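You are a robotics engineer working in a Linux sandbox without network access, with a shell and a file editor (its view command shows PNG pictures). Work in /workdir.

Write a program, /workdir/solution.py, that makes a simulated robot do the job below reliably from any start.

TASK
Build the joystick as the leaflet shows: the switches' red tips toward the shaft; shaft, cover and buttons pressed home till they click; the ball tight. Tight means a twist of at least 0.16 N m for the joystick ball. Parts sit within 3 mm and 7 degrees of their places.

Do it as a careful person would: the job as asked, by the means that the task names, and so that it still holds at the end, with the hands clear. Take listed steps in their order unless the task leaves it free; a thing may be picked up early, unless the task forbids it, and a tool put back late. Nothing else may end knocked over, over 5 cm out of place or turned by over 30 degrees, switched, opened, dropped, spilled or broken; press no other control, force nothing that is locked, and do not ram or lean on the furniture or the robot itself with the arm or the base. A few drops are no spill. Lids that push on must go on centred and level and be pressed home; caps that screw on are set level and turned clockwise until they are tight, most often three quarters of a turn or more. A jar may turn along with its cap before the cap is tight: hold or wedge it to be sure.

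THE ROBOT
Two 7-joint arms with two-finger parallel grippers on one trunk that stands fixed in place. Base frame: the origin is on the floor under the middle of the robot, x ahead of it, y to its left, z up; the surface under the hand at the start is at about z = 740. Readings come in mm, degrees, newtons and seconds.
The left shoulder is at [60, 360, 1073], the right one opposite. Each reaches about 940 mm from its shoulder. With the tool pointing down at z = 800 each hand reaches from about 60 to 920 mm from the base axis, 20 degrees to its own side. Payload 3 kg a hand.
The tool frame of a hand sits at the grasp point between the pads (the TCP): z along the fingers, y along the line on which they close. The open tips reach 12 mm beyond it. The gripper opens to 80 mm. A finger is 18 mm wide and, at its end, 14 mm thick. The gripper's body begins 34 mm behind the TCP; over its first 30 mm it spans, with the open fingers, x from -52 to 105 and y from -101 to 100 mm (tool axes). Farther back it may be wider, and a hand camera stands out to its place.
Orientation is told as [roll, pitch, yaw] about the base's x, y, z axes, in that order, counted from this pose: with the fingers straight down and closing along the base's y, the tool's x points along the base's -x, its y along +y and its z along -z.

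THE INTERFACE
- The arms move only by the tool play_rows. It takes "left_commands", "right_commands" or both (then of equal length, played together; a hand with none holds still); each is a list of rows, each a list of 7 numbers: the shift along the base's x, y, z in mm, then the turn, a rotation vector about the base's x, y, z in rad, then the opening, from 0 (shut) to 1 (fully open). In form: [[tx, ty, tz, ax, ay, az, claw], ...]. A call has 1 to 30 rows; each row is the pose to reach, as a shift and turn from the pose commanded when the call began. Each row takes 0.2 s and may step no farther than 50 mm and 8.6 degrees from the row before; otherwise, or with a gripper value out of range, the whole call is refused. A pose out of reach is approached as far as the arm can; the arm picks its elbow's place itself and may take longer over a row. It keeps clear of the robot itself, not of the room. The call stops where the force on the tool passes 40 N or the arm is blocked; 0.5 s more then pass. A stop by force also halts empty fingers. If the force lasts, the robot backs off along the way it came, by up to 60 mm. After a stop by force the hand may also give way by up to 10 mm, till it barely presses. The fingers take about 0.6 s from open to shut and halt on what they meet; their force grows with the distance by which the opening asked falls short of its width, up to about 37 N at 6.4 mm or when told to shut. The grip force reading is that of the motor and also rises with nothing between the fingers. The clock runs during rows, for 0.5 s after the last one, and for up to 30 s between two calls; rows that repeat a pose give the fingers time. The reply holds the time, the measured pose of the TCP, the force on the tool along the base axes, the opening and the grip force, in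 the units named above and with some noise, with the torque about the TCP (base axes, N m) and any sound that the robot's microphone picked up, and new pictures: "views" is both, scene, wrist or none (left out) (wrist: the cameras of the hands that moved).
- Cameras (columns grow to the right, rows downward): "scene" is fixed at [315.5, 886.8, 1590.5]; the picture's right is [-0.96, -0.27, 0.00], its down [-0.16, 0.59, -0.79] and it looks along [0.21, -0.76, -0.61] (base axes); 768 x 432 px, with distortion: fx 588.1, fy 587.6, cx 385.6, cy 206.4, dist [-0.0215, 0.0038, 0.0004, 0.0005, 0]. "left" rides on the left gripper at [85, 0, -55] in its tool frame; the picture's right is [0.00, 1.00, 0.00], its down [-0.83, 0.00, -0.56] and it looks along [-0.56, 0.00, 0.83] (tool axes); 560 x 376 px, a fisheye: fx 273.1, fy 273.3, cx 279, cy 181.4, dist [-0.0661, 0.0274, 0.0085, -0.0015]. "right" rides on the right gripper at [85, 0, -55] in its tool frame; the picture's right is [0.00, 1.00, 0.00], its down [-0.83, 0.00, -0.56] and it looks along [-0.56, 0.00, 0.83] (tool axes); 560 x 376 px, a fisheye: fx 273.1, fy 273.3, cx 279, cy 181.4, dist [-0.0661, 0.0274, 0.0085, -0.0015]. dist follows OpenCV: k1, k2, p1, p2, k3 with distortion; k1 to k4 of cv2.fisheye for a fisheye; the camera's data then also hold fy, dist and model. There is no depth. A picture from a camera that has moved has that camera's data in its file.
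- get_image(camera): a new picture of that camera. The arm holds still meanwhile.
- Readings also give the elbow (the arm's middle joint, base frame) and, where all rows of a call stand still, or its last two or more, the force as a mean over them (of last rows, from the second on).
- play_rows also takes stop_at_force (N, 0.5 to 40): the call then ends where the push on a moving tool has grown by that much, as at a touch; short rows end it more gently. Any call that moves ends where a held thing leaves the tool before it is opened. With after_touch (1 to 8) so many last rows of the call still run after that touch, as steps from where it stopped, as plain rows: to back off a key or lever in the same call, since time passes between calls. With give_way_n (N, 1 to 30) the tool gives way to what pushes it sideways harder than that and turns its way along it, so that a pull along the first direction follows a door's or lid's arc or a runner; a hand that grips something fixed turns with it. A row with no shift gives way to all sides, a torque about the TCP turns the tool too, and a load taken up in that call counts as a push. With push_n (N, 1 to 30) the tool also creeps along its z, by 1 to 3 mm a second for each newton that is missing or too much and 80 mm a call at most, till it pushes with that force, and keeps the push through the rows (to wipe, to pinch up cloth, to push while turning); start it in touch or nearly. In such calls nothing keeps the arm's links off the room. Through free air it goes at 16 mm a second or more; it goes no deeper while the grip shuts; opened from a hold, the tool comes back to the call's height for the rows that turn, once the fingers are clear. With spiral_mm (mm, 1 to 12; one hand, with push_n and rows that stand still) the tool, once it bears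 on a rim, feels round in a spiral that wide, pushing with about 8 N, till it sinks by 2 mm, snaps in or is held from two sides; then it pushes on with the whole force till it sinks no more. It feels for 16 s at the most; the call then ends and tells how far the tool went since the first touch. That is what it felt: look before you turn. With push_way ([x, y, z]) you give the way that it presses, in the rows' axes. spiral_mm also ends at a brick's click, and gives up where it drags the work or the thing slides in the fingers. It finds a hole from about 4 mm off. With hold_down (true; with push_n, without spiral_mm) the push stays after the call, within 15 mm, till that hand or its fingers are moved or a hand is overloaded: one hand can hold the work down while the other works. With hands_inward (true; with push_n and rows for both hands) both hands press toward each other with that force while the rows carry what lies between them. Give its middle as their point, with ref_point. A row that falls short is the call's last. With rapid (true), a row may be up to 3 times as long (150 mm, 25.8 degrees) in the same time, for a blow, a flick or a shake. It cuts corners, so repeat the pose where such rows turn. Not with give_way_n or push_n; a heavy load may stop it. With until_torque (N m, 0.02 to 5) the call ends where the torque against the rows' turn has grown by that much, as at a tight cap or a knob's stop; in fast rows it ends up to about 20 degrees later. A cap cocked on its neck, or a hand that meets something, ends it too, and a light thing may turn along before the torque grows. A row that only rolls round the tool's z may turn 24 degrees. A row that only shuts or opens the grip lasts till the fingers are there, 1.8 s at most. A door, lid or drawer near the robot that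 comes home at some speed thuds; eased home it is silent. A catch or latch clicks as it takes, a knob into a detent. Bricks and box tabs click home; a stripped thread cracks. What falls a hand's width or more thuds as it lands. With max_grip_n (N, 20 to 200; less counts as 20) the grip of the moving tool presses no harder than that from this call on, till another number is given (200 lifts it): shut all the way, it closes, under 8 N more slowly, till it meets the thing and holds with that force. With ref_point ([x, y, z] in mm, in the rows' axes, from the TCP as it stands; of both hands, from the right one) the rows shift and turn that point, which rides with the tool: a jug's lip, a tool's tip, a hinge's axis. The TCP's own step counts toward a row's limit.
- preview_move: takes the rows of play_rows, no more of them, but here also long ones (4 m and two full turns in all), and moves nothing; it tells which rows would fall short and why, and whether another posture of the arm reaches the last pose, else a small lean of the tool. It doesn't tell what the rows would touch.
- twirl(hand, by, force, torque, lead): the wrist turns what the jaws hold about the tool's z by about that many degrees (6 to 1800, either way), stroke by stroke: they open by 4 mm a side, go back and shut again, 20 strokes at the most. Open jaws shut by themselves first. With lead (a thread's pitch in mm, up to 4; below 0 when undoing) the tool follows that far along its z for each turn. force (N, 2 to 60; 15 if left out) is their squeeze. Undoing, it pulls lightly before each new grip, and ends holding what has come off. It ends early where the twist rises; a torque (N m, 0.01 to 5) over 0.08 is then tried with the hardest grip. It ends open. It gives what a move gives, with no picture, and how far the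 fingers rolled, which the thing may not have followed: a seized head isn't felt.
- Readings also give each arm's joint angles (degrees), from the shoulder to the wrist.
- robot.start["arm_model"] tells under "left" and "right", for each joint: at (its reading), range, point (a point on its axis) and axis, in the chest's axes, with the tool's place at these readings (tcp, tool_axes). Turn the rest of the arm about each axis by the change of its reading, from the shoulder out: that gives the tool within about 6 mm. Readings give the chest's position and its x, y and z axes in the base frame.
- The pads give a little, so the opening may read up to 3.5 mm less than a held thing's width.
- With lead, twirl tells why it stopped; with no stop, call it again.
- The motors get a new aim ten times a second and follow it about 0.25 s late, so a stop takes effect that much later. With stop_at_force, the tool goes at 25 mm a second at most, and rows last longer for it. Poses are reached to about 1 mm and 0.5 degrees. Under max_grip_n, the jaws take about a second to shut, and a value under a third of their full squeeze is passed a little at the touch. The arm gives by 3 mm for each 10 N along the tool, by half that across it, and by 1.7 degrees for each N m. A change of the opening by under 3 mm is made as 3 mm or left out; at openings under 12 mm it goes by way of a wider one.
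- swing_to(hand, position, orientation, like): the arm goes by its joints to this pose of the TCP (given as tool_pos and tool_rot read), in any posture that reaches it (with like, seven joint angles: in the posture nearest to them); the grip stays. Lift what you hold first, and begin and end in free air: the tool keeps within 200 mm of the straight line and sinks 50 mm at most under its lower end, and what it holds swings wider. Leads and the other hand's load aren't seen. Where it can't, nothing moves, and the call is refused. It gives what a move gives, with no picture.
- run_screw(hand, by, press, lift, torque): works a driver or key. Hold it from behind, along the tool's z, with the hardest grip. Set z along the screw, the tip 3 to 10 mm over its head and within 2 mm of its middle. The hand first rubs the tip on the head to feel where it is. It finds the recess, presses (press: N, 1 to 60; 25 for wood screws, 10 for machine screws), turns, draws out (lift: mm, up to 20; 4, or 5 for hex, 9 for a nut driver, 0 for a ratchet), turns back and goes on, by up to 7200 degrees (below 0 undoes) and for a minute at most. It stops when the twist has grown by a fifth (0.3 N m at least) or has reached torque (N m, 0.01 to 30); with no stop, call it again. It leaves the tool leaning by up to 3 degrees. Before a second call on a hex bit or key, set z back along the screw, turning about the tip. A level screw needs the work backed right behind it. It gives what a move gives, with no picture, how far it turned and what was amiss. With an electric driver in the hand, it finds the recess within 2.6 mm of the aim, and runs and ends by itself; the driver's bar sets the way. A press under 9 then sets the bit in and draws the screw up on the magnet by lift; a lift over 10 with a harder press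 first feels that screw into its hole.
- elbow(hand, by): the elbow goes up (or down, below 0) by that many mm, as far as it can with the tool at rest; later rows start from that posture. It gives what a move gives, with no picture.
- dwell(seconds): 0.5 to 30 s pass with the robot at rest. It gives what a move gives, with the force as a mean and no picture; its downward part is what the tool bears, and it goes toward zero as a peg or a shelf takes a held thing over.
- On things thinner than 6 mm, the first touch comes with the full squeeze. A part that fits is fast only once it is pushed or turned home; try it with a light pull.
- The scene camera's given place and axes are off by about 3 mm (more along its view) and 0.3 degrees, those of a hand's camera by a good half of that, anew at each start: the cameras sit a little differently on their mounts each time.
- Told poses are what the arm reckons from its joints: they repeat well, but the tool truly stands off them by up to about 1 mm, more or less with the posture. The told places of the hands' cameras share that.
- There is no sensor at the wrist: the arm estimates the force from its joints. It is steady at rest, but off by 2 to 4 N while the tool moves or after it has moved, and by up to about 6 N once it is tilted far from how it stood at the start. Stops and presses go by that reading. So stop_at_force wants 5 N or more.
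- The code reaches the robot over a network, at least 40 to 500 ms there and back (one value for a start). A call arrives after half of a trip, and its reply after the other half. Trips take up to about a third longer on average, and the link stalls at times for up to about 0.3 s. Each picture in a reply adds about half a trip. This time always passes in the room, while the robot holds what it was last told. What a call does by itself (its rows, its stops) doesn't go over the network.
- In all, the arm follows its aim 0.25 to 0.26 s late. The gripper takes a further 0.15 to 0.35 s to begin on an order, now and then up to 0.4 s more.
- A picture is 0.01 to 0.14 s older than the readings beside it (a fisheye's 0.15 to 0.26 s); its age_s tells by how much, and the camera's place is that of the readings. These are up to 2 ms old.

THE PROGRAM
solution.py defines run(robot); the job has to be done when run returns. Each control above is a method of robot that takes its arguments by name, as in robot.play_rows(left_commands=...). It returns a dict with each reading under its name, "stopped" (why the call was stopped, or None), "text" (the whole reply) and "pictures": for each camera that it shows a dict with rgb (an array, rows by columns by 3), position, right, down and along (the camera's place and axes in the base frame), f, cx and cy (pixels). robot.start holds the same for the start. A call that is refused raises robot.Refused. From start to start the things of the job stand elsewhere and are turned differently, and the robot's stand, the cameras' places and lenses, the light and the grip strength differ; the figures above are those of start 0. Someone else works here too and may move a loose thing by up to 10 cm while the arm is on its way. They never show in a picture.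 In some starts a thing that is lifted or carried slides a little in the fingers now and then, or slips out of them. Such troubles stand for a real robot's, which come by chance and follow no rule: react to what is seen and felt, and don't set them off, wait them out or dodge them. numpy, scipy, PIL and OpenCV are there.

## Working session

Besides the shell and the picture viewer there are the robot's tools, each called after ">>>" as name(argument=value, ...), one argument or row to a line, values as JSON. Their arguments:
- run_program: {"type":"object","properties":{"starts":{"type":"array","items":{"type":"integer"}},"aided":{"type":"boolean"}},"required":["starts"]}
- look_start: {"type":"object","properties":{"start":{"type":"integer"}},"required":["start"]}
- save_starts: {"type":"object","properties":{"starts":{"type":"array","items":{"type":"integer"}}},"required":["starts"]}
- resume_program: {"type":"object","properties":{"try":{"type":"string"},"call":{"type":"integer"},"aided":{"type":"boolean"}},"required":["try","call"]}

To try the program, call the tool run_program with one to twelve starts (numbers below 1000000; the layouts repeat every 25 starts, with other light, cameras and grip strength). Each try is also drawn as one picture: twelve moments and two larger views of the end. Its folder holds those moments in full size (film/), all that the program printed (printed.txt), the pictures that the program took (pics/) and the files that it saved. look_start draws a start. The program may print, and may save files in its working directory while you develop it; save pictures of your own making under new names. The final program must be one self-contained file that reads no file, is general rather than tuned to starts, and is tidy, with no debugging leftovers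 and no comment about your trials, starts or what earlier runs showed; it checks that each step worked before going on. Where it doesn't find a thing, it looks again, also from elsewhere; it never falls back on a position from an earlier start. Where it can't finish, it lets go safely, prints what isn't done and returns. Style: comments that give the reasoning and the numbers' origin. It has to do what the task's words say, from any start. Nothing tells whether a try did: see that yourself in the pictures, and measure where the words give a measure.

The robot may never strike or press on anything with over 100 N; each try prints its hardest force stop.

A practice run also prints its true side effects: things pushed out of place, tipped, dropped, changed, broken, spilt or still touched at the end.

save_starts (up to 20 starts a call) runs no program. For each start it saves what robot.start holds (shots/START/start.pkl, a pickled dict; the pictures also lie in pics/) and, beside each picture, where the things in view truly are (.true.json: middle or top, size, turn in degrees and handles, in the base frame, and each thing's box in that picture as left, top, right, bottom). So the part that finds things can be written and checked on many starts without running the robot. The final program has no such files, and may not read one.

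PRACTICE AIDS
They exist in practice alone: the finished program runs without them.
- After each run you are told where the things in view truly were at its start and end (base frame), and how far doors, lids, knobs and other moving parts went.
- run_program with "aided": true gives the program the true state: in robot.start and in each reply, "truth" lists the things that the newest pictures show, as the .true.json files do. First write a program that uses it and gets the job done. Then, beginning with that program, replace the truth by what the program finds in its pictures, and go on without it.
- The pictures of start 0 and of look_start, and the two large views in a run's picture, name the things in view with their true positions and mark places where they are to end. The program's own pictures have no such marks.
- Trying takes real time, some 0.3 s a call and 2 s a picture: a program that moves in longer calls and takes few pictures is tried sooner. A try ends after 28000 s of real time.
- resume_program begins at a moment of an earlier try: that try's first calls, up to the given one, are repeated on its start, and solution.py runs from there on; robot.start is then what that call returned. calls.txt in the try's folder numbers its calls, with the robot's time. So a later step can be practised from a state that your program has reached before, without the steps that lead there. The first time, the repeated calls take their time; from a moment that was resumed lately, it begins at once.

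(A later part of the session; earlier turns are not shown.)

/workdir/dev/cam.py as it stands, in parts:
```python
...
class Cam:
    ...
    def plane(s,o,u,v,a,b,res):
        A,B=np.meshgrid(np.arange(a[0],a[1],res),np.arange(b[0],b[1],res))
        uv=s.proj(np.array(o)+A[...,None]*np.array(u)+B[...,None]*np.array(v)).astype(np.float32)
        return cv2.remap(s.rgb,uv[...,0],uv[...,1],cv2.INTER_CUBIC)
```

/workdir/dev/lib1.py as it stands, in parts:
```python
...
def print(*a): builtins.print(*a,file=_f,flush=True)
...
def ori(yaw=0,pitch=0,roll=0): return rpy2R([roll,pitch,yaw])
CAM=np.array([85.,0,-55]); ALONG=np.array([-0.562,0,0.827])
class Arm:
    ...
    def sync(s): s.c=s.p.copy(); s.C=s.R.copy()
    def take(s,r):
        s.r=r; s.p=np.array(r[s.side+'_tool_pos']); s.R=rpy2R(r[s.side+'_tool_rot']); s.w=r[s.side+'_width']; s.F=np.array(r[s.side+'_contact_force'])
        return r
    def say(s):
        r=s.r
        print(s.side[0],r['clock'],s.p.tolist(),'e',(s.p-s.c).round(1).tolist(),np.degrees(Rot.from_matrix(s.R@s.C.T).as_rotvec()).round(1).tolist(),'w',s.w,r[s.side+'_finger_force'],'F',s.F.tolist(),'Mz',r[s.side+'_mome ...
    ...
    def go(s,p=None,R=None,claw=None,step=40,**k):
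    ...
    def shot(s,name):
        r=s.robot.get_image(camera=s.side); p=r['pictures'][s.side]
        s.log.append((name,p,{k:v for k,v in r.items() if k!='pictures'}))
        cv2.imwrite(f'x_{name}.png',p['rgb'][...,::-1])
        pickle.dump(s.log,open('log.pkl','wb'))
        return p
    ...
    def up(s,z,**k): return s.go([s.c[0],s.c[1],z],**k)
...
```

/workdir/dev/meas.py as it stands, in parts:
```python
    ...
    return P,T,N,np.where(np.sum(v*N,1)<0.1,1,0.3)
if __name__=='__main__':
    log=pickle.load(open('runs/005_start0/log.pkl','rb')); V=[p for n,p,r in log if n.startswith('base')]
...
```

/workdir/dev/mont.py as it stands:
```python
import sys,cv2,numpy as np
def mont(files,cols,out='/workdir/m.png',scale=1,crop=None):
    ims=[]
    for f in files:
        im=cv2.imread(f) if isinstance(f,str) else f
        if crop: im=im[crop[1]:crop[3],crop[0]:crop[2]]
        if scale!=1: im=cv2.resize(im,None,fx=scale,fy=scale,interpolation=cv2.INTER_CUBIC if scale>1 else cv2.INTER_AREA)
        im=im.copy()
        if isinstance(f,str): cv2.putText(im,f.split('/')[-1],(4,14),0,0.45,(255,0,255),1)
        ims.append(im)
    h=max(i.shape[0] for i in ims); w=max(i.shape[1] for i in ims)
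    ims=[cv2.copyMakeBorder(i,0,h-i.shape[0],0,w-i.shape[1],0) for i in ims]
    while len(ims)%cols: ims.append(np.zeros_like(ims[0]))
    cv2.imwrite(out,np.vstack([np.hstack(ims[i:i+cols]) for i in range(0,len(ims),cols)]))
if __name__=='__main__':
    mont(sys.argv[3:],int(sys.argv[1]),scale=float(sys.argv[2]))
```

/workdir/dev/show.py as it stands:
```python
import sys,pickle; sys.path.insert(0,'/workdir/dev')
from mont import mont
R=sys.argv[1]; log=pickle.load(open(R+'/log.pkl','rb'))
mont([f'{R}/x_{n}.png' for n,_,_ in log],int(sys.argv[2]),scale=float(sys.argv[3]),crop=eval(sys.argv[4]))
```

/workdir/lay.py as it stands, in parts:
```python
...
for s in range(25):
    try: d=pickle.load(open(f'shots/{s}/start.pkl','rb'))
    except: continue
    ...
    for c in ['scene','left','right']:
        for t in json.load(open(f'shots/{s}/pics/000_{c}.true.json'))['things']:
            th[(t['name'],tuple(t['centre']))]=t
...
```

```bash
cd /workdir; R=runs/008_start0; grep -v '^left_\|^right_\|^chest' $R/log.txt | sed 's/ e \[[^]]*\] \[[^]]*\]//; s/stopped in row.*the tool got/STOP/; s/ Mz [-0-9.]*//' | cut -c1-200; tail -1 $R/calls.txt; python3 dev/show.py $R 7 0.9 130,90,430,376
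```

```text
l 149.9 [734.9, 10.2, 900.2] w 60.2 0.1 F [-0.7, -0.8, 0.3] 
l 151.2 [735.5, 11.3, 810.4] w 60.2 0.0 F [-0.7, 1.2, -0.2] 
l 152.3 [735.7, 11.0, 791.2] w 60.2 0.1 F [-1.2, 1.1, 1.2] 
l 154.0 [735.2, 10.9, 790.6] w 38.6 37.1 F [-0.9, 0.3, 1.0] 
l 155.5 [734.9, 10.8, 879.0] w 38.6 37.0 F [1.0, 0.1, -1.7] 
l 158.4 [679.6, -0.1, 880.3] w 38.6 37.5 F [0.9, 0.5, -0.8] 
l 161.5 [630.6, -105.0, 879.8] w 38.6 37.2 F [-0.2, -0.9, -0.7] 
l 162.8 [629.6, -105.5, 839.9] w 38.6 36.8 F [-1.9, -0.8, -1.1] 
l 166.9 [629.8, -105.6, 799.9] w 38.6 36.5 F [-0.1, -0.9, 0.9] STOP
l 171.0 [630.1, -105.9, 798.8] w 38.6 37.2 F [-1.7, -0.3, 0.4] STOP heard: snap
l 172.9 [629.8, -105.0, 798.8] w 60.5 0.0 F [-1.2, 0.2, 0.8] 
l 174.1 [629.3, -104.9, 880.0] w 60.5 0.0 F [-1.1, 0.0, -0.4] 
l 177.7 [449.3, 330.5, 1049.9] w 60.5 0.1 F [-0.3, -0.9, 0.8] 
r 180.7 [604.5, 16.5, 880.2] w 47.6 0.1 F [-1.2, -0.2, 0.1] 
r 182.0 [605.0, 16.3, 790.7] w 47.6 0.0 F [-1.0, 0.0, -0.5] 
r 183.1 [605.2, 16.5, 770.8] w 47.6 0.1 F [-1.1, 0.5, 1.1] 
r 184.8 [605.0, 16.3, 770.3] w 27.4 37.0 F [-1.1, 0.3, 0.4] 
r 186.3 [604.4, 16.5, 860.5] w 27.4 37.1 F [-0.4, -0.4, -2.0] 
r 189.4 [607.9, -170.4, 859.7] w 27.4 37.0 F [-0.1, 0.9, -0.2] 
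r 190.2 [608.9, -170.5, 825.7] w 27.4 37.0 F [-0.5, 0.7, 0.3] 
r 194.1 [608.8, -171.7, 801.2] w 27.4 37.3 F [-1.6, -1.8, -1.0] STOP heard: snap
r 198.0 [609.0, -170.9, 797.4] w 27.4 36.7 F [-10.9, -4.5, 23.5] 
r 200.7 [608.9, -170.8, 797.5] w 48.4 0.0 F [-0.4, 0.5, -0.1] 
r 201.8 [608.6, -171.3, 849.1] w 48.4 0.1 F [-1.6, -0.5, -1.0] 
r 205.5 [701.1, -322.9, 860.7] w 56.6 0.1 F [-1.7, 1.3, -1.7] 
r 206.7 [701.7, -323.6, 780.0] w 56.6 0.1 F [-0.9, 0.3, -1.0] 
r 207.8 [701.5, -323.5, 761.8] w 56.3 0.0 F [-4.7, 0.4, 6.7] 
r 210.1 [701.2, -323.8, 759.1] w 33.3 13.3 F [-2.3, 0.2, -0.8] 
r 211.6 [701.3, -323.9, 759.1] w 33.0 18.2 F [-2.0, 0.0, -1.0] 
r 213.1 [701.3, -323.5, 859.7] w 33.0 17.7 F [-1.8, 0.6, -1.4] 
r 215.0 [629.9, -104.7, 860.4] w 33.0 18.1 F [-1.4, -0.4, -0.2] 
r 215.9 [629.8, -104.7, 835.3] w 33.0 18.7 F [-1.6, -0.2, -0.8] 
r 219.1 [629.1, -104.6, 818.3] w 33.0 17.9 F [-2.1, 0.6, -0.7] STOP
r 221.0 [629.8, -104.5, 818.3] w 47.9 0.0 F [-1.1, 0.8, -1.1] 
r 222.1 [629.9, -105.1, 859.1] w 47.9 0.1 F [-1.5, 0.9, -1.0] 
r 224.6 [535.3, -407.0, 859.9] w 33.0 0.1 F [-1.5, 1.3, -0.7] 
r 225.7 [535.2, -406.6, 779.5] w 33.0 0.0 F [-1.7, 0.1, 0.4] 
r 226.8 [535.7, -407.0, 756.9] w 33.0 0.0 F [-1.2, 0.7, 0.3] 
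r 229.1 [535.5, -407.0, 756.8] w 14.3 18.0 F [-1.5, 0.9, 0.0] 
r 230.8 [535.1, -406.8, 859.3] w 14.3 17.6 F [-2.6, 0.5, -1.9] 
r 233.0 [630.2, -105.5, 860.4] w 14.3 17.8 F [-1.5, -0.6, -0.8] 
r 233.9 [630.2, -105.1, 842.2] w 14.3 17.6 F [-2.0, -0.3, -0.2] 
r 238.1 [630.9, -105.0, 816.7] w 14.3 17.7 F [-0.6, 0.6, 0.3] STOP
r 240.0 [630.9, -105.0, 816.7] w 32.2 0.1 F [-0.8, 0.3, 0.0] 
r 241.0 [630.2, -105.4, 859.9] w 32.2 0.1 F [-2.2, -0.2, -0.8] 
r 244.1 [499.5, -430.7, 999.5] w 32.2 0.1 F [-0.6, 0.6, -0.6] 
l 246.2 [561.6, 214.6, 860.1] w 56.6 0.0 F [-1.0, 0.1, 1.1] 
l 247.2 [560.8, 214.2, 790.3] w 56.6 0.0 F [0.3, 0.6, 0.8] 
l 248.5 [561.4, 214.4, 758.7] w 56.6 0.0 F [-0.8, 0.3, 1.5] 
l 250.2 [561.2, 214.6, 758.6] w 33.3 37.0 F [-0.7, 0.3, 1.7] 
l 251.9 [561.0, 214.6, 879.4] w 33.3 37.1 F [-0.4, 0.4, -1.0] 
l 254.3 [628.9, -105.0, 880.5] w 33.3 36.7 F [-0.9, 0.3, -1.9] 
l 255.3 [629.5, -104.9, 845.7] w 33.3 37.0 F [-0.9, 0.0, -0.2] 
l 258.3 [629.9, -104.9, 835.7] w 33.3 37.1 F [-0.5, -0.3, 0.5] STOP
222 258.4 s get_image
```

View /workdir/m.png

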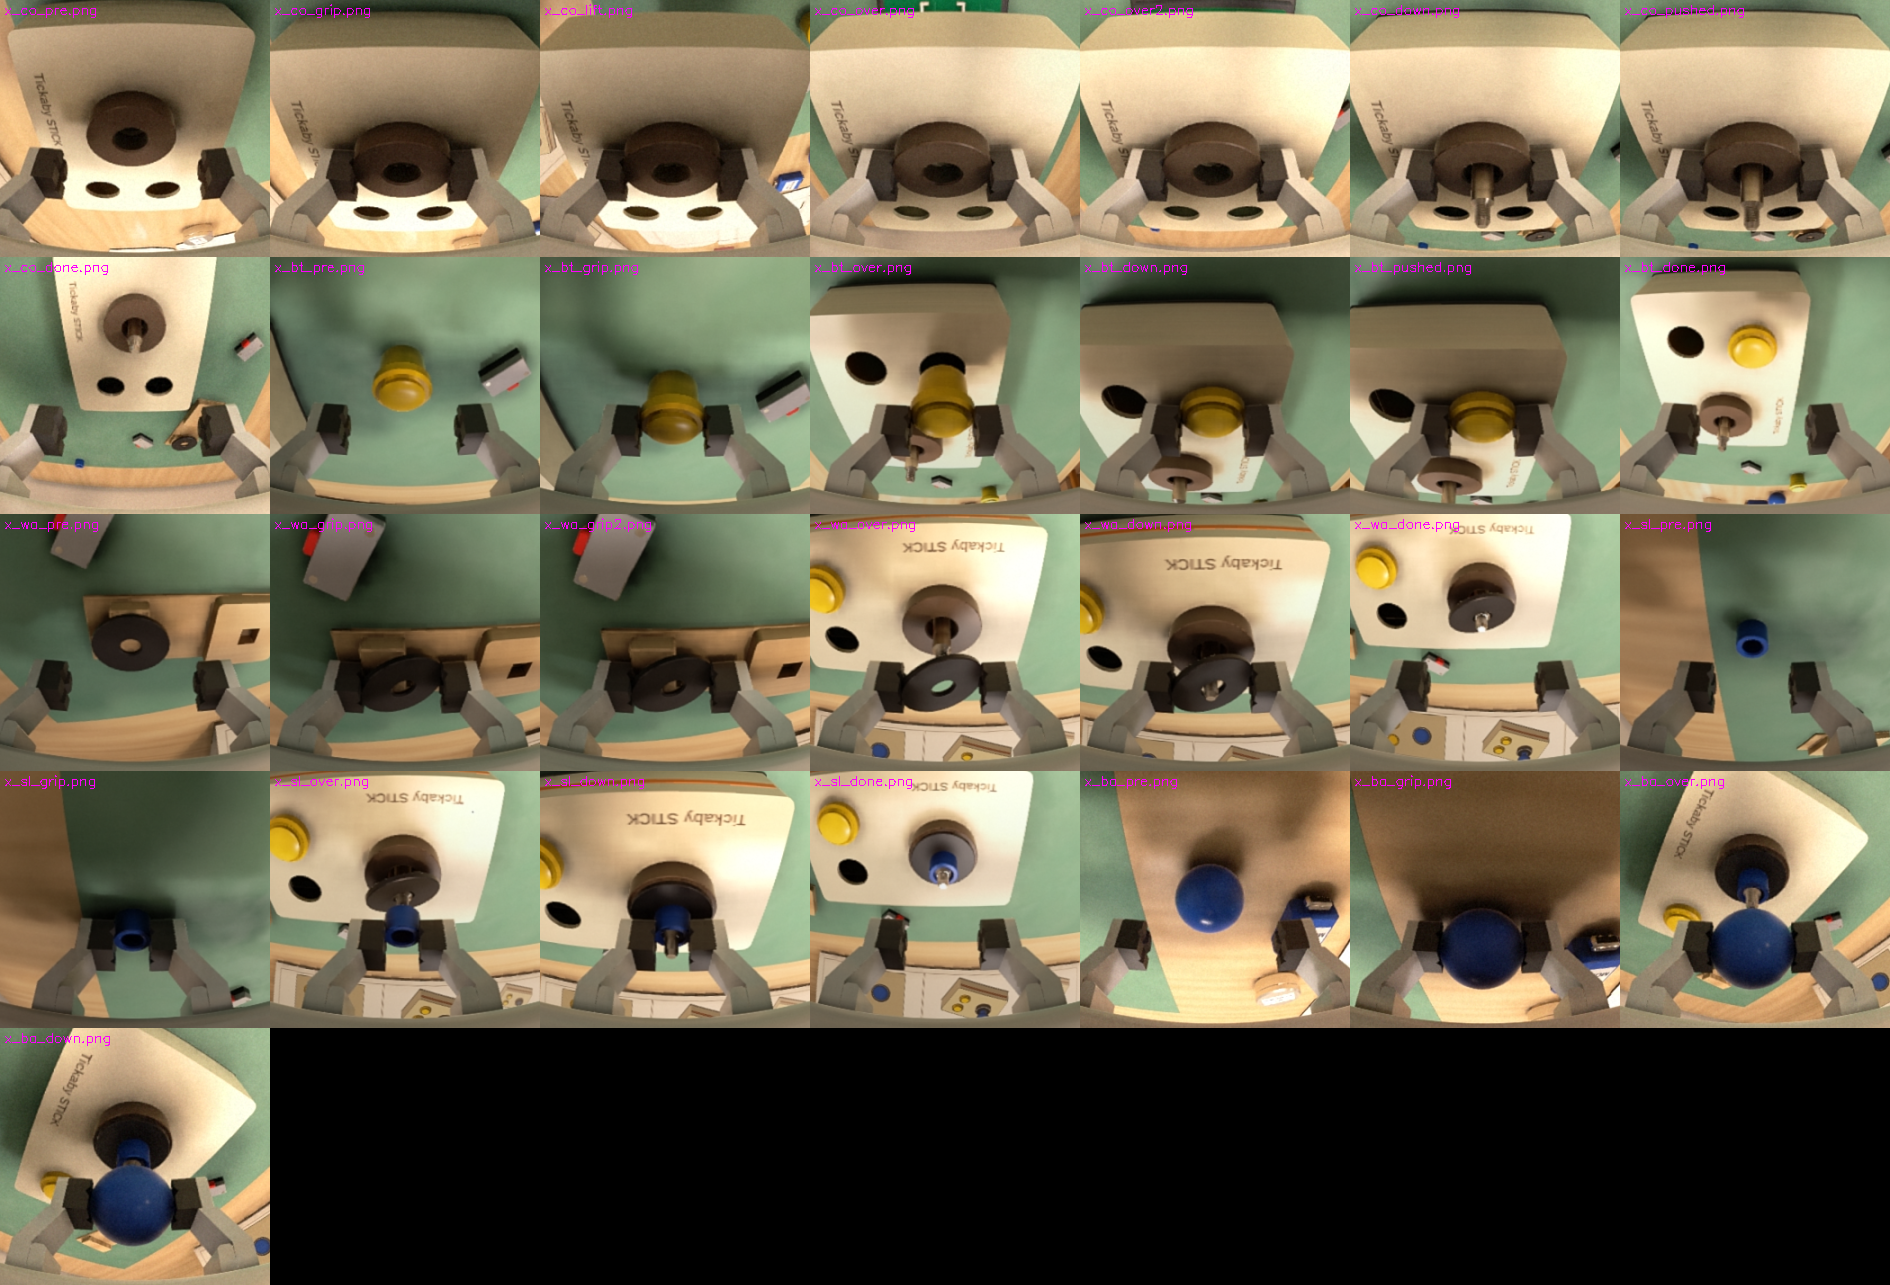

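```bash
cd /workdir; cat dev/lib1.py > solution.py; cat >> solution.py <<'E'
def run(robot):
    log=[]; L=Arm(robot,'left',log); A=Arm(robot,'right',log)
    for i in range(3):
        r=L.take(robot.twirl(hand='left',by=720,force=20,torque=0.25,lead=1.0)); L.sync(); L.say(); print(r['left_moment'],r['left_tool_rot'],[k for k in r]); L.shot(f'tw{i}')
    L.up(880,claw=0.7); L.shot('done')
E
python3 - <<'E'
import sys; sys.path.insert(0,'dev')
from mont import mont
import cv2,numpy as np
ims=[(np.clip((cv2.imread(f)/255.)**0.5*1.3,0,1)*255).astype(np.uint8) for f in ['runs/008_start0/x_ba_pre.png','runs/008_start0/x_co_pre.png','runs/005_start0/x_cover_-9_25.png']]
mont(ims,1,scale=4,crop=(110,240,450,340))
E
```

```text
(no output)
```

>>> resume_program(
  try="008_start0",
  call=222,
)

```text
start 0: the program ran to its end; ended at 413 s after 8 calls; force stops 0; side effects: none; picture: runs/009_start0/film.png
truly, at the start (base frame, mm): micro switch middle [641.0, -324.0, 745.0], turned 133.0 degrees; micro switch middle [498.0, -168.0, 745.0], turned -47.0 degrees; micro switch middle [612.0, 77.0, 745.0], turned -50.0 degrees; micro switch middle [747.0, -156.0, 745.0], turned 49.0 degrees; centring bush middle [774.0, -78.0, 747.0], turned -137.0 degrees; dust washer middle [702.0, -324.0, 752.0], turned -108.0 degrees; shaft sleeve middle [535.0, -407.0, 746.0], turned 177.0 degrees; joystick shaft middle [721.0, -264.0, 777.0], turned -108.0 degrees; joystick cover middle [757.0, 111.0, 763.0], turned 81.0 degrees; fire button middle [605.0, 16.0, 754.0], turned -77.0 degrees; fire button middle [536.0, 125.0, 754.0], turned 123.0 degrees; joystick ball middle [562.0, 214.0, 756.0], turned 61.0 degrees; blue adapter middle [600.0,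 275.0, 748.0], turned -98.0 degrees; parts block middle [712.0, -294.0, 745.0], turned -108.0 degrees; screw tin middle [695.0, 275.0, 750.0], turned -70.0 degrees; joystick base middle [630.0, -130.0, 750.0], turned -90.0 degrees
truly, at the end (base frame, mm): micro switch middle [641.0, -324.0, 745.0], turned 133.0 degrees; micro switch middle [612.0, 77.0, 745.0], turned -50.0 degrees; micro switch middle [747.0, -156.0, 745.0], turned 49.0 degrees; dust washer middle [701.0, -324.0, 752.0], turned -108.0 degrees; shaft sleeve middle [535.0, -407.0, 746.0], turned 177.0 degrees; joystick shaft middle [628.0, -104.0, 788.0], turned -89.0 degrees; joystick cover middle [628.0, -128.0, 772.0], turned -89.0 degrees; fire button middle [608.0, -170.0, 781.0], turned 14.0 degrees; fire button middle [536.0, 125.0, 754.0], turned 123.0 degrees; joystick ball middle [628.0, -104.0, 828.0], turned 11.0 degrees; joystick base middle [628.0, -128.0, 750.0], turned -89.0 degrees; parts block middle [711.0, -294.0, 745.0], turned -108.0 degrees; leaflet middle [956.0, -91.0, 873.0], turned -96.0 degrees; blue adapter middle [600.0, 275.0, 748.0], turned -98.0 degrees; screw tin middle [695.0, 275.0, 750.0], turned -70.0 degrees
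truly, parts that move: white kit box right front ear turns from 90 (shut) to 0 (open) degrees: -0 at the start, -0 to -0 on the way, -0 at the end; white kit box inner wall turns from 90 (shut) to 0 (open) degrees: 0 at the start, 0 to 0 on the way, 0 at the end; white kit box wall top turns from 90 (shut) to 0 (open) degrees: -0 at the start, -0 to -0 on the way, -0 at the end; white kit box front wall turns from 90 (shut) to 0 (open) degrees: -0 at the start, -0 to -0 on the way, -0 at the end; white kit box right side turns from 90 (shut) to 0 (open) degrees: 0 at the start, 0 to 0 on the way, 0 at the end
```

View /workdir/m.png

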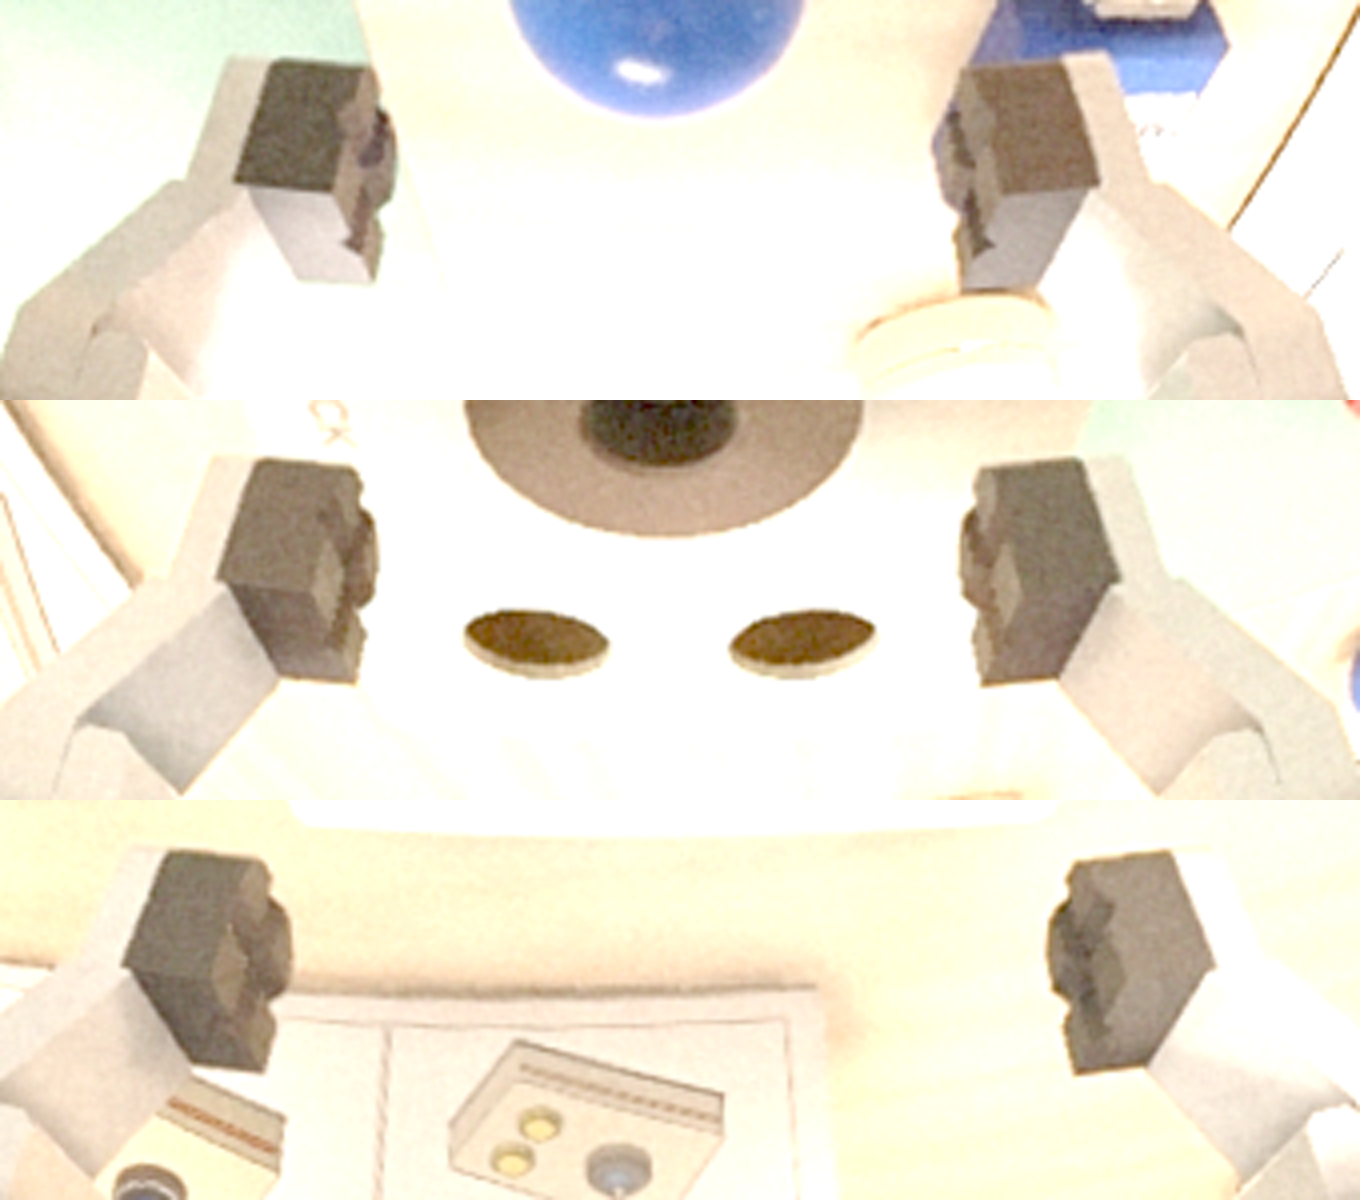

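```bash
cd /workdir; R=runs/009_start0; cat $R/log.txt | cut -c1-420; sed -n '160,200p' $R/calls.txt | tr '\n' ';'; echo; sed -n '160,200p' runs/008_start0/calls.txt | tr '\n' ';'; tail -9 $R/calls.txt
```

```text
l 303.1 [628.8, -104.5, 835.9] e [0.0, 0.0, 0.0] [0.0, 0.0, 0.0] w 51.8 0.0 F [-1.2, 0.3, 0.9] Mz -0.06  fingers rolled: 720.0 strokes: 5
[-0.05, -0.16, -0.06] [-1.0, 0.0, 119.2] ['stopped', 'text', 'clock', 'left_tool_pos', 'left_tool_rot', 'left_contact_force', 'left_mean force', 'left_moment', 'left_width', 'left_finger_force', 'left_joint angles', 'left_elbow', 'right_tool_pos', 'right_tool_rot', 'right_contact_force', 'right_mean force', 'right_moment', 'right_width', 'right_finger_force', 'right_joint angles', 'right_elbow', 'chest position', 'ch
l 357.3 [628.4, -103.3, 833.6] e [0.0, 0.0, 0.0] [0.0, 0.0, 0.0] w 51.5 0.1 F [0.1, 0.4, 0.1] Mz -0.06  fingers rolled: 720.0 strokes: 5
[-0.13, 0.09, -0.06] [-0.4, 0.2, 119.0] ['stopped', 'text', 'clock', 'left_tool_pos', 'left_tool_rot', 'left_contact_force', 'left_mean force', 'left_moment', 'left_width', 'left_finger_force', 'left_joint angles', 'left_elbow', 'right_tool_pos', 'right_tool_rot', 'right_contact_force', 'right_mean force', 'right_moment', 'right_width', 'right_finger_force', 'right_joint angles', 'right_elbow', 'chest position', 'che
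l 411.2 [628.1, -104.1, 832.0] e [0.0, 0.0, 0.0] [0.0, 0.0, 0.0] w 52.1 0.1 F [0.4, -0.3, 1.3] Mz -0.06  fingers rolled: 720.0 strokes: 5
[0.04, -0.03, -0.06] [0.4, 0.3, 118.6] ['stopped', 'text', 'clock', 'left_tool_pos', 'left_tool_rot', 'left_contact_force', 'left_mean force', 'left_moment', 'left_width', 'left_finger_force', 'left_joint angles', 'left_elbow', 'right_tool_pos', 'right_tool_rot', 'right_contact_force', 'right_mean force', 'right_moment', 'right_width', 'right_finger_force', 'right_joint angles', 'right_elbow', 'chest position', 'ches
l 412.5 [627.3, -103.7, 880.3] e [-0.8, 0.4, 0.3] [-0.1, -0.0, -0.0] w 56.0 0.1 F [-0.5, 0.3, 0.5] Mz -0.03 
160 178.5 s play_rows;161 181.6 s play_rows;162 182.9 s play_rows;163 183.0 s get_image;164 184.0 s play_rows;165 185.7 s play_rows;166 185.8 s get_image;167 187.2 s play_rows;168 190.3 s play_rows;169 191.1 s play_rows;170 191.3 s get_image;171 195.4 s play_rows;172 195.5 s get_image;173 199.1 s play_rows;174 199.3 s get_image;175 200.9 s play_rows;176 201.9 s play_rows;177 202.1 s get_image;178 205.6 s play_rows;179 206.7 s play_rows;180 206.8 s get_image;181 207.8 s play_rows;182 210.4 s play_rows;183 210.5 s get_image;184 213.1 s play_rows;185 213.3 s get_image;186 214.6 s play_rows;187 216.5 s play_rows;188 217.3 s play_rows;189 217.5 s get_image;190 220.2 s play_rows;191 220.3 s get_image;192 222.1 s play_rows;193 223.2 s play_rows;194 223.4 s get_image;195 225.8 s play_rows;196 226.9 s play_rows;197 227.1 s get_image;198 228.0 s play_rows;199 230.5 s play_rows;200 230.8 s get_image;
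160 177.7 s play_rows;161 180.7 s play_rows;162 182.0 s play_rows;163 182.2 s get_image;164 183.1 s play_rows;165 184.8 s play_rows;166 184.9 s get_image;167 186.3 s play_rows;168 189.4 s play_rows;169 190.2 s play_rows;170 190.4 s get_image;171 194.1 s play_rows;172 194.2 s get_image;173 198.0 s play_rows;174 198.1 s get_image;175 200.7 s play_rows;176 201.8 s play_rows;177 201.9 s get_image;178 205.5 s play_rows;179 206.7 s play_rows;180 206.9 s get_image;181 207.8 s play_rows;182 210.1 s play_rows;183 210.3 s get_image;184 211.6 s play_rows;185 211.8 s get_image;186 213.1 s play_rows;187 215.0 s play_rows;188 215.9 s play_rows;189 216.0 s get_image;190 219.1 s play_rows;191 219.2 s get_image;192 221.0 s play_rows;193 222.1 s play_rows;194 222.3 s get_image;195 224.6 s play_rows;196 225.7 s play_rows;197 225.9 s get_image;198 226.8 s play_rows;199 229.1 s play_rows;200 229.4 s get_image;222 259.6 s get_image
223 303.1 s twirl
224 303.3 s get_image
225 357.3 s twirl
226 357.5 s get_image
227 411.2 s twirl
228 411.4 s get_image
229 412.5 s play_rows
230 412.7 s get_image
```

View /workdir/runs/009_start0/film.png

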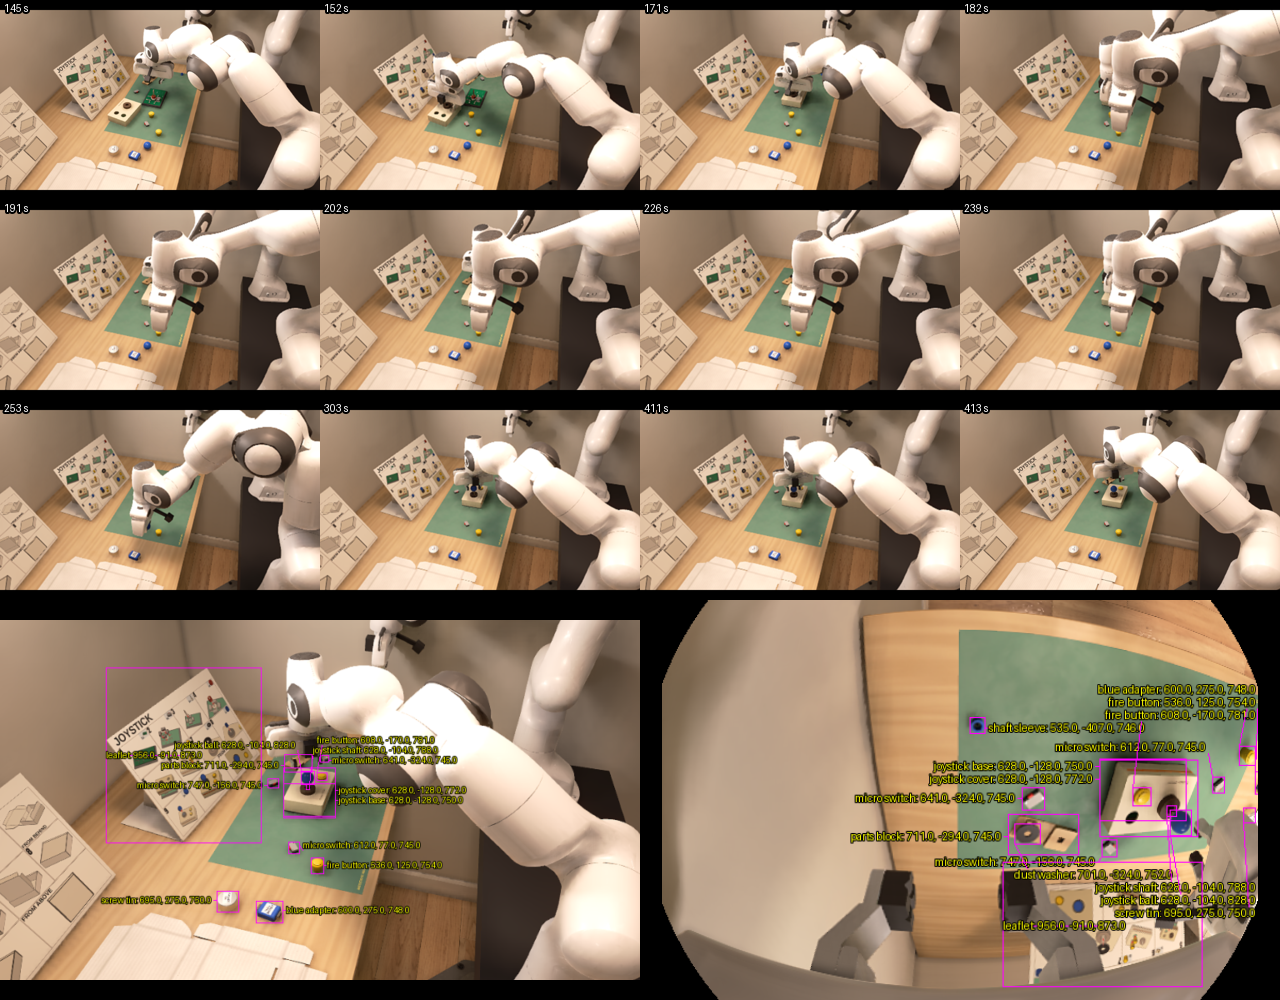

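```bash
cd /workdir; cat dev/lib1.py > solution.py; cat >> solution.py <<'E'
def run(robot):
    log=[]; L=Arm(robot,'left',log); A=Arm(robot,'right',log)
    for i in range(3):
        r=L.take(robot.twirl(hand='left',by=720,force=20,torque=0.25,lead=1.0)); L.sync(); L.say(); print(r['left_moment'],r['left_tool_rot']); L.shot(f'tw{i}')
        print([(t['name'],t['centre'],t.get('yaw')) for t in r.get('truth',[]) if t['name'] in('joystick ball','joystick cover')])
    L.up(880,claw=0.7); L.shot('done')
E
```

```text
(no output)
```

>>> resume_program(
  try="009_start0",
  call=228,
  aided=true,
)

```text
start 0: the program ran to its end; ended at 462 s after 8 calls; force stops 0; side effects: none; picture: runs/010_start0/film.png
truly, at the start (base frame, mm): micro switch middle [641.0, -324.0, 745.0], turned 133.0 degrees; micro switch middle [498.0, -168.0, 745.0], turned -47.0 degrees; micro switch middle [612.0, 77.0, 745.0], turned -50.0 degrees; micro switch middle [747.0, -156.0, 745.0], turned 49.0 degrees; centring bush middle [774.0, -78.0, 747.0], turned -137.0 degrees; dust washer middle [702.0, -324.0, 752.0], turned -108.0 degrees; shaft sleeve middle [535.0, -407.0, 746.0], turned 177.0 degrees; joystick shaft middle [721.0, -264.0, 777.0], turned -108.0 degrees; joystick cover middle [757.0, 111.0, 763.0], turned 81.0 degrees; fire button middle [605.0, 16.0, 754.0], turned -77.0 degrees; fire button middle [536.0, 125.0, 754.0], turned 123.0 degrees; joystick ball middle [562.0, 214.0, 756.0], turned 61.0 degrees; blue adapter middle [600.0, 275.0, 748.0], turned -98.0 degrees; parts block middle [712.0, -294.0, 745.0], turned -108.0 degrees; screw tin middle [695.0, 275.0, 750.0], turned -70.0 degrees; joystick base middle [630.0,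 -130.0, 750.0], turned -90.0 degrees
truly, at the end (base frame, mm): micro switch middle [641.0, -324.0, 745.0], turned 133.0 degrees; micro switch middle [612.0, 77.0, 745.0], turned -50.0 degrees; micro switch middle [747.0, -156.0, 745.0], turned 49.0 degrees; dust washer middle [701.0, -324.0, 752.0], turned -108.0 degrees; shaft sleeve middle [535.0, -407.0, 746.0], turned 177.0 degrees; joystick shaft middle [628.0, -104.0, 788.0], turned -90.0 degrees; joystick cover middle [628.0, -128.0, 772.0], turned -90.0 degrees; fire button middle [607.0, -170.0, 781.0], turned 12.0 degrees; fire button middle [536.0, 125.0, 754.0], turned 123.0 degrees; joystick ball middle [628.0, -104.0, 827.0], turned 2.0 degrees; joystick base middle [628.0, -128.0, 750.0], turned -90.0 degrees; parts block middle [711.0, -294.0, 745.0], turned -108.0 degrees; leaflet middle [956.0, -91.0, 873.0], turned -96.0 degrees; blue adapter middle [600.0, 275.0, 748.0], turned -98.0 degrees; screw tin middle [695.0, 275.0, 750.0], turned -70.0 degrees
```

```bash
cd /workdir; R=runs/010_start0; cat $R/log.txt | cut -c1-420
```

```text
l 434.0 [628.2, -104.1, 832.4] e [0.0, 0.0, 0.0] [0.0, 0.0, 0.0] w 51.0 0.1 F [-0.5, 0.1, -0.3] Mz -0.06 the twist at the wrist rose to the torque asked for fingers rolled: 2.0 strokes: 2
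[-0.06, -0.06, -0.06] [-0.3, -0.4, -66.8]
[('joystick cover', [628.0, -128.0, 772.0], -89.0), ('joystick ball', [628.0, -104.0, 828.0], 7.0)]
l 447.4 [628.2, -103.9, 832.3] e [0.0, 0.0, 0.0] [0.0, 0.0, 0.0] w 51.0 0.0 F [-1.5, -0.4, 0.6] Mz -0.01 the twist at the wrist rose to the torque asked for fingers rolled: 2.0 strokes: 2
[0.11, -0.17, -0.01] [-0.2, -0.4, -70.9]
[('joystick cover', [628.0, -128.0, 772.0], -89.0), ('joystick ball', [628.0, -104.0, 828.0], 4.0)]
l 460.8 [628.4, -104.2, 831.9] e [0.0, 0.0, 0.0] [0.0, 0.0, 0.0] w 51.0 0.1 F [-0.6, -0.2, 0.0] Mz 0.06 the twist at the wrist rose to the torque asked for fingers rolled: 1.0 strokes: 2
[0.12, -0.05, 0.06] [-0.2, -0.4, -73.8]
[('joystick cover', [628.0, -128.0, 772.0], -90.0), ('joystick ball', [628.0, -104.0, 827.0], 2.0)]
l 462.1 [628.5, -103.8, 879.6] e [0.1, 0.4, -0.4] [0.0, 0.0, 0.0] w 56.0 0.1 F [-0.9, -0.7, -0.6] Mz 0.07 
```

```bash
cd /workdir; cat > dev/stats.py <<'E'
from meas import *
import json
def truth(s):
    th={}
    for c in ['scene','left','right']:
        for t in json.load(open(f'shots/{s}/pics/000_{c}.true.json'))['things']: th[(t['name'],tuple(t['centre']))]=t
    return list(th.values())
if __name__=='__main__':
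  ims=[]
  for s in range(25):
    d=pickle.load(open(f'shots/{s}/start.pkl','rb')); th=truth(s)
    far=[]; sh=[t for t in th if t['name']=='joystick shaft'][0]['centre']
    P=[t for t in th if t['name'].split()[-1] in('switch','bush','washer','sleeve','shaft','cover','button','ball')]
    for t in P:
        c=t['centre']; r=np.hypot(c[0]-60,c[1]+360); l=np.hypot(c[0]-60,c[1]-360)
        if r>785: far.append(f"{t['name'].split()[-1]} {r:.0f}/{l:.0f}")
    ds=min(np.hypot(t['centre'][0]-sh[0],t['centre'][1]-sh[1]) for t in P if t['name'] not in('joystick shaft','dust washer'))
    dm=min(np.hypot(a['centre'][0]-b['centre'][0],a['centre'][1]-b['centre'][1]) for a in P for b in P if a is not b)
    print(s,f'toshaft {ds:.0f} min {dm:.0f}',far)
    b=[t['centre'] for t in th if 'base' in t['name']]
    if b and len(ims)<12:
        im=Cam(d['pictures']['right']).plane([b[0][0],b[0][1],740],[0,-1,0],[-1,0,0],(-400,560),(-340,340),2)[...,::-1].copy()
        for k in range(-400,560,100): cv2.line(im,((k+400)//2,0),((k+400)//2,10),(255,255,0))
        for k in range(-300,340,100): cv2.line(im,(0,(k+340)//2),(10,(k+340)//2),(255,255,0))
        cv2.putText(im,str(s),(20,30),0,0.6,(255,0,255));ims.append(im)
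  mont(ims,4)
E
python3 dev/stats.py
```

```text
0 toshaft 100 min 61 ['cover 841/740']
1 toshaft 117 min 47 []
2 toshaft 71 min 56 ['cover 825/710']
3 toshaft 121 min 54 ['sleeve 790/1070', 'cover 820/819', 'button 796/947', 'button 804/998']
4 toshaft 131 min 56 []
5 toshaft 127 min 63 []
6 toshaft 104 min 59 []
7 toshaft 105 min 53 ['switch 873/1037', 'cover 918/815', 'button 809/808']
8 toshaft 78 min 63 []
9 toshaft 120 min 59 ['switch 846/964', 'cover 830/687', 'button 874/929']
10 toshaft 118 min 62 ['washer 790/1100', 'shaft 824/1091', 'cover 830/802', 'button 873/958']
11 toshaft 78 min 55 []
12 toshaft 103 min 64 []
13 toshaft 145 min 63 ['switch 836/989', 'washer 846/1170', 'shaft 807/1108', 'cover 840/860']
14 toshaft 183 min 44 ['switch 805/961', 'button 817/755', 'ball 832/939']
15 toshaft 98 min 58 ['switch 826/892', 'bush 806/968', 'cover 864/811', 'button 892/700']
16 toshaft 151 min 58 ['switch 804/961', 'cover 798/808']
17 toshaft 122 min 52 ['bush 792/911', 'cover 899/825', 'button 822/896']
18 toshaft 205 min 63 ['cover 857/742']
19 toshaft 130 min 62 ['washer 800/1028', 'shaft 811/992', 'cover 850/795']
20 toshaft 61 min 47 ['ball 871/807']
21 toshaft 93 min 49 ['sleeve 787/1039', 'cover 791/734']
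22 toshaft 62 min 62 ['switch 818/1050', 'cover 877/745']
23 toshaft 90 min 64 ['switch 837/1156', 'cover 838/814', 'button 803/891']
24 toshaft 78 min 55 ['washer 787/1053', 'shaft 798/1018', 'cover 842/734']
```

View /workdir/m.png

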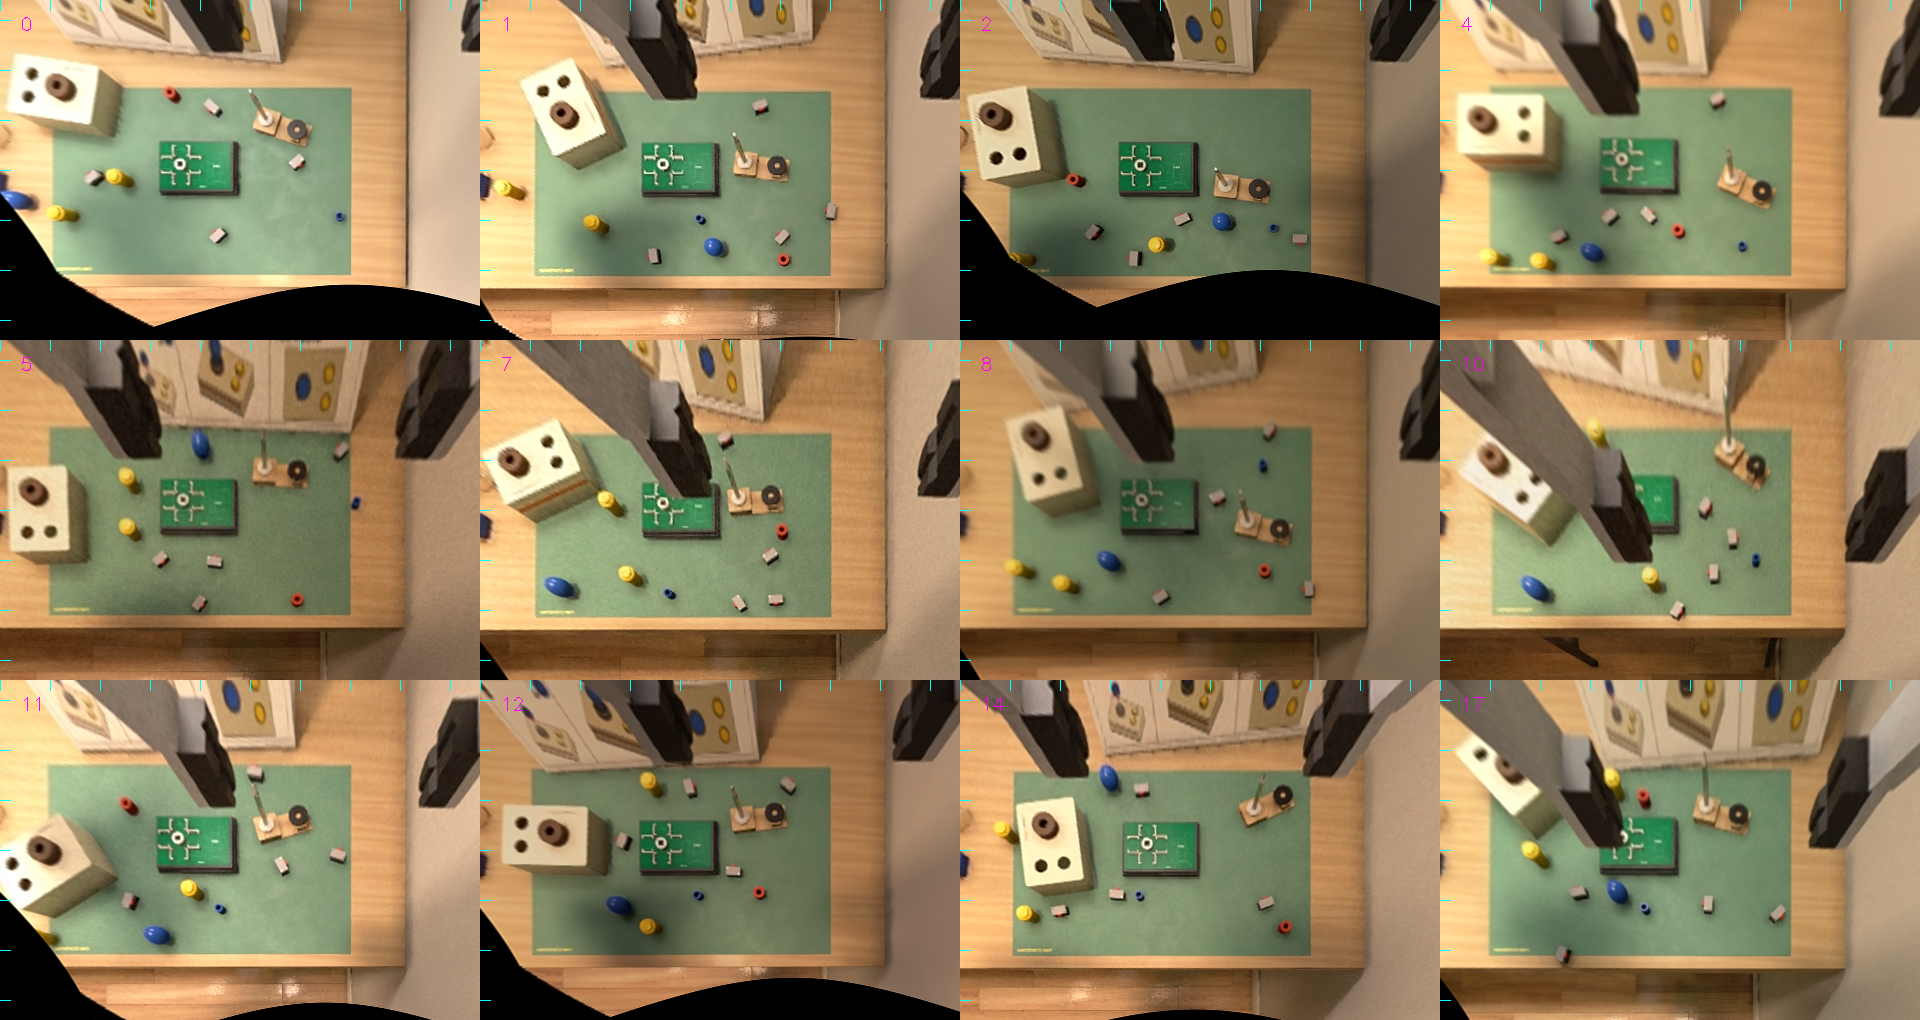

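```bash
cd /workdir; cat dev/lib1.py > solution.py; cat >> solution.py <<'E'
def run(robot):
    log=[]; L=Arm(robot,'left',log); A=Arm(robot,'right',log)
    L.go([520,150,1060]); A.go([520,-250,1000],ori())
    R=ori(-90,-56); L.go(np.array([520,90,1040])-R@CAM,R)
    L.shot('side'); A.go(R=ori(90),claw=0.5); L.shot('front'); A.go(R=ori(0),claw=0); A.go([520,-130,1030]); L.shot('close'); A.go([520,-130,1060],ori(90)); L.shot('close2')
    A.go([520,-300,1050],ori(0),claw=1); L.go([450,330,1050],ori())
    b=np.array([680,-130,740])
    for y in (260,90,-80,-230):
        R=ori(0,20); A.go(b+[-120,y,310]-R@CAM,R); A.shot(f's{y}')
    for y in (-150,0,150):
        R=ori(0,0); A.go(b+[-20,y,270]-R@CAM,R); A.shot(f't{y}')
E
```

```text
(no output)
```

>>> run_program(
  starts=[2],
  aided=true,
)

```text
start 2: the program ran to its end; ended at 42 s after 27 calls; force stops 0; side effects: none; picture: runs/011_start2/film.png
truly, at the start (base frame, mm): micro switch middle [583.0, -178.0, 745.0], turned -65.0 degrees; micro switch middle [542.0, -406.0, 745.0], turned 89.0 degrees; micro switch middle [556.0, -6.0, 745.0], turned 140.0 degrees; micro switch middle [506.0, -84.0, 745.0], turned -4.0 degrees; centring bush middle [657.0, 29.0, 747.0], turned 108.0 degrees; dust washer middle [639.0, -326.0, 752.0], turned -97.0 degrees; shaft sleeve middle [564.0, -355.0, 746.0], turned -15.0 degrees; joystick shaft middle [646.0, -263.0, 777.0], turned -97.0 degrees; joystick cover middle [729.0, 123.0, 763.0], turned -170.0 degrees; fire button middle [502.0, 127.0, 754.0], turned -66.0 degrees; fire button middle [531.0, -138.0, 754.0], turned 114.0 degrees; joystick ball middle [575.0, -257.0, 756.0], turned -15.0 degrees; parts block middle [643.0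, -294.0, 745.0], turned -97.0 degrees; joystick base middle [680.0, -130.0, 750.0], turned -90.0 degrees; blue adapter middle [650.0, 275.0, 748.0], turned -98.0 degrees; white kit box right front ear middle [560.0, 352.0, 741.0], turned to -0.0 degrees (shut 90.0, open 0.0)
truly, at the end (base frame, mm): micro switch middle [583.0, -178.0, 745.0], turned -65.0 degrees; micro switch middle [542.0, -406.0, 745.0], turned 89.0 degrees; micro switch middle [556.0, -6.0, 745.0], turned 140.0 degrees; micro switch middle [506.0, -84.0, 745.0], turned -4.0 degrees; centring bush middle [657.0, 29.0, 747.0], turned 108.0 degrees; dust washer middle [639.0, -326.0, 752.0], turned -97.0 degrees; shaft sleeve middle [564.0, -355.0, 746.0], turned -15.0 degrees; joystick shaft middle [646.0, -263.0, 777.0], turned -97.0 degrees; joystick cover middle [729.0, 123.0, 763.0], turned -170.0 degrees; fire button middle [502.0, 127.0, 754.0], turned -66.0 degrees; fire button middle [531.0, -138.0, 754.0], turned 114.0 degrees; joystick ball middle [575.0, -257.0, 756.0], turned -15.0 degrees; joystick base middle [680.0, -130.0, 750.0], turned -90.0 degrees; leaflet middle [982.0, -113.0, 873.0], turned -94.0 degrees; screw tin middle [745.0, 275.0, 750.0], turned -70.0 degrees; white kit box right front ear middle [560.0, 352.0, 741.0], turned to -0.0 degrees (shut 90.0, open 0.0)
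truly, parts that move: white kit box right front ear turns from 90 (shut) to 0 (open) degrees: -0 at the start, -0 to -0 on the way, -0 at the end; white kit box right side turns from 90 (shut) to 0 (open) degrees: 0 at the start, 0 to 0 on the way, 0 at the end; white kit box inner wall turns from 90 (shut) to 0 (open) degrees: 0 at the start, 0 to 0 on the way, 0 at the end
```

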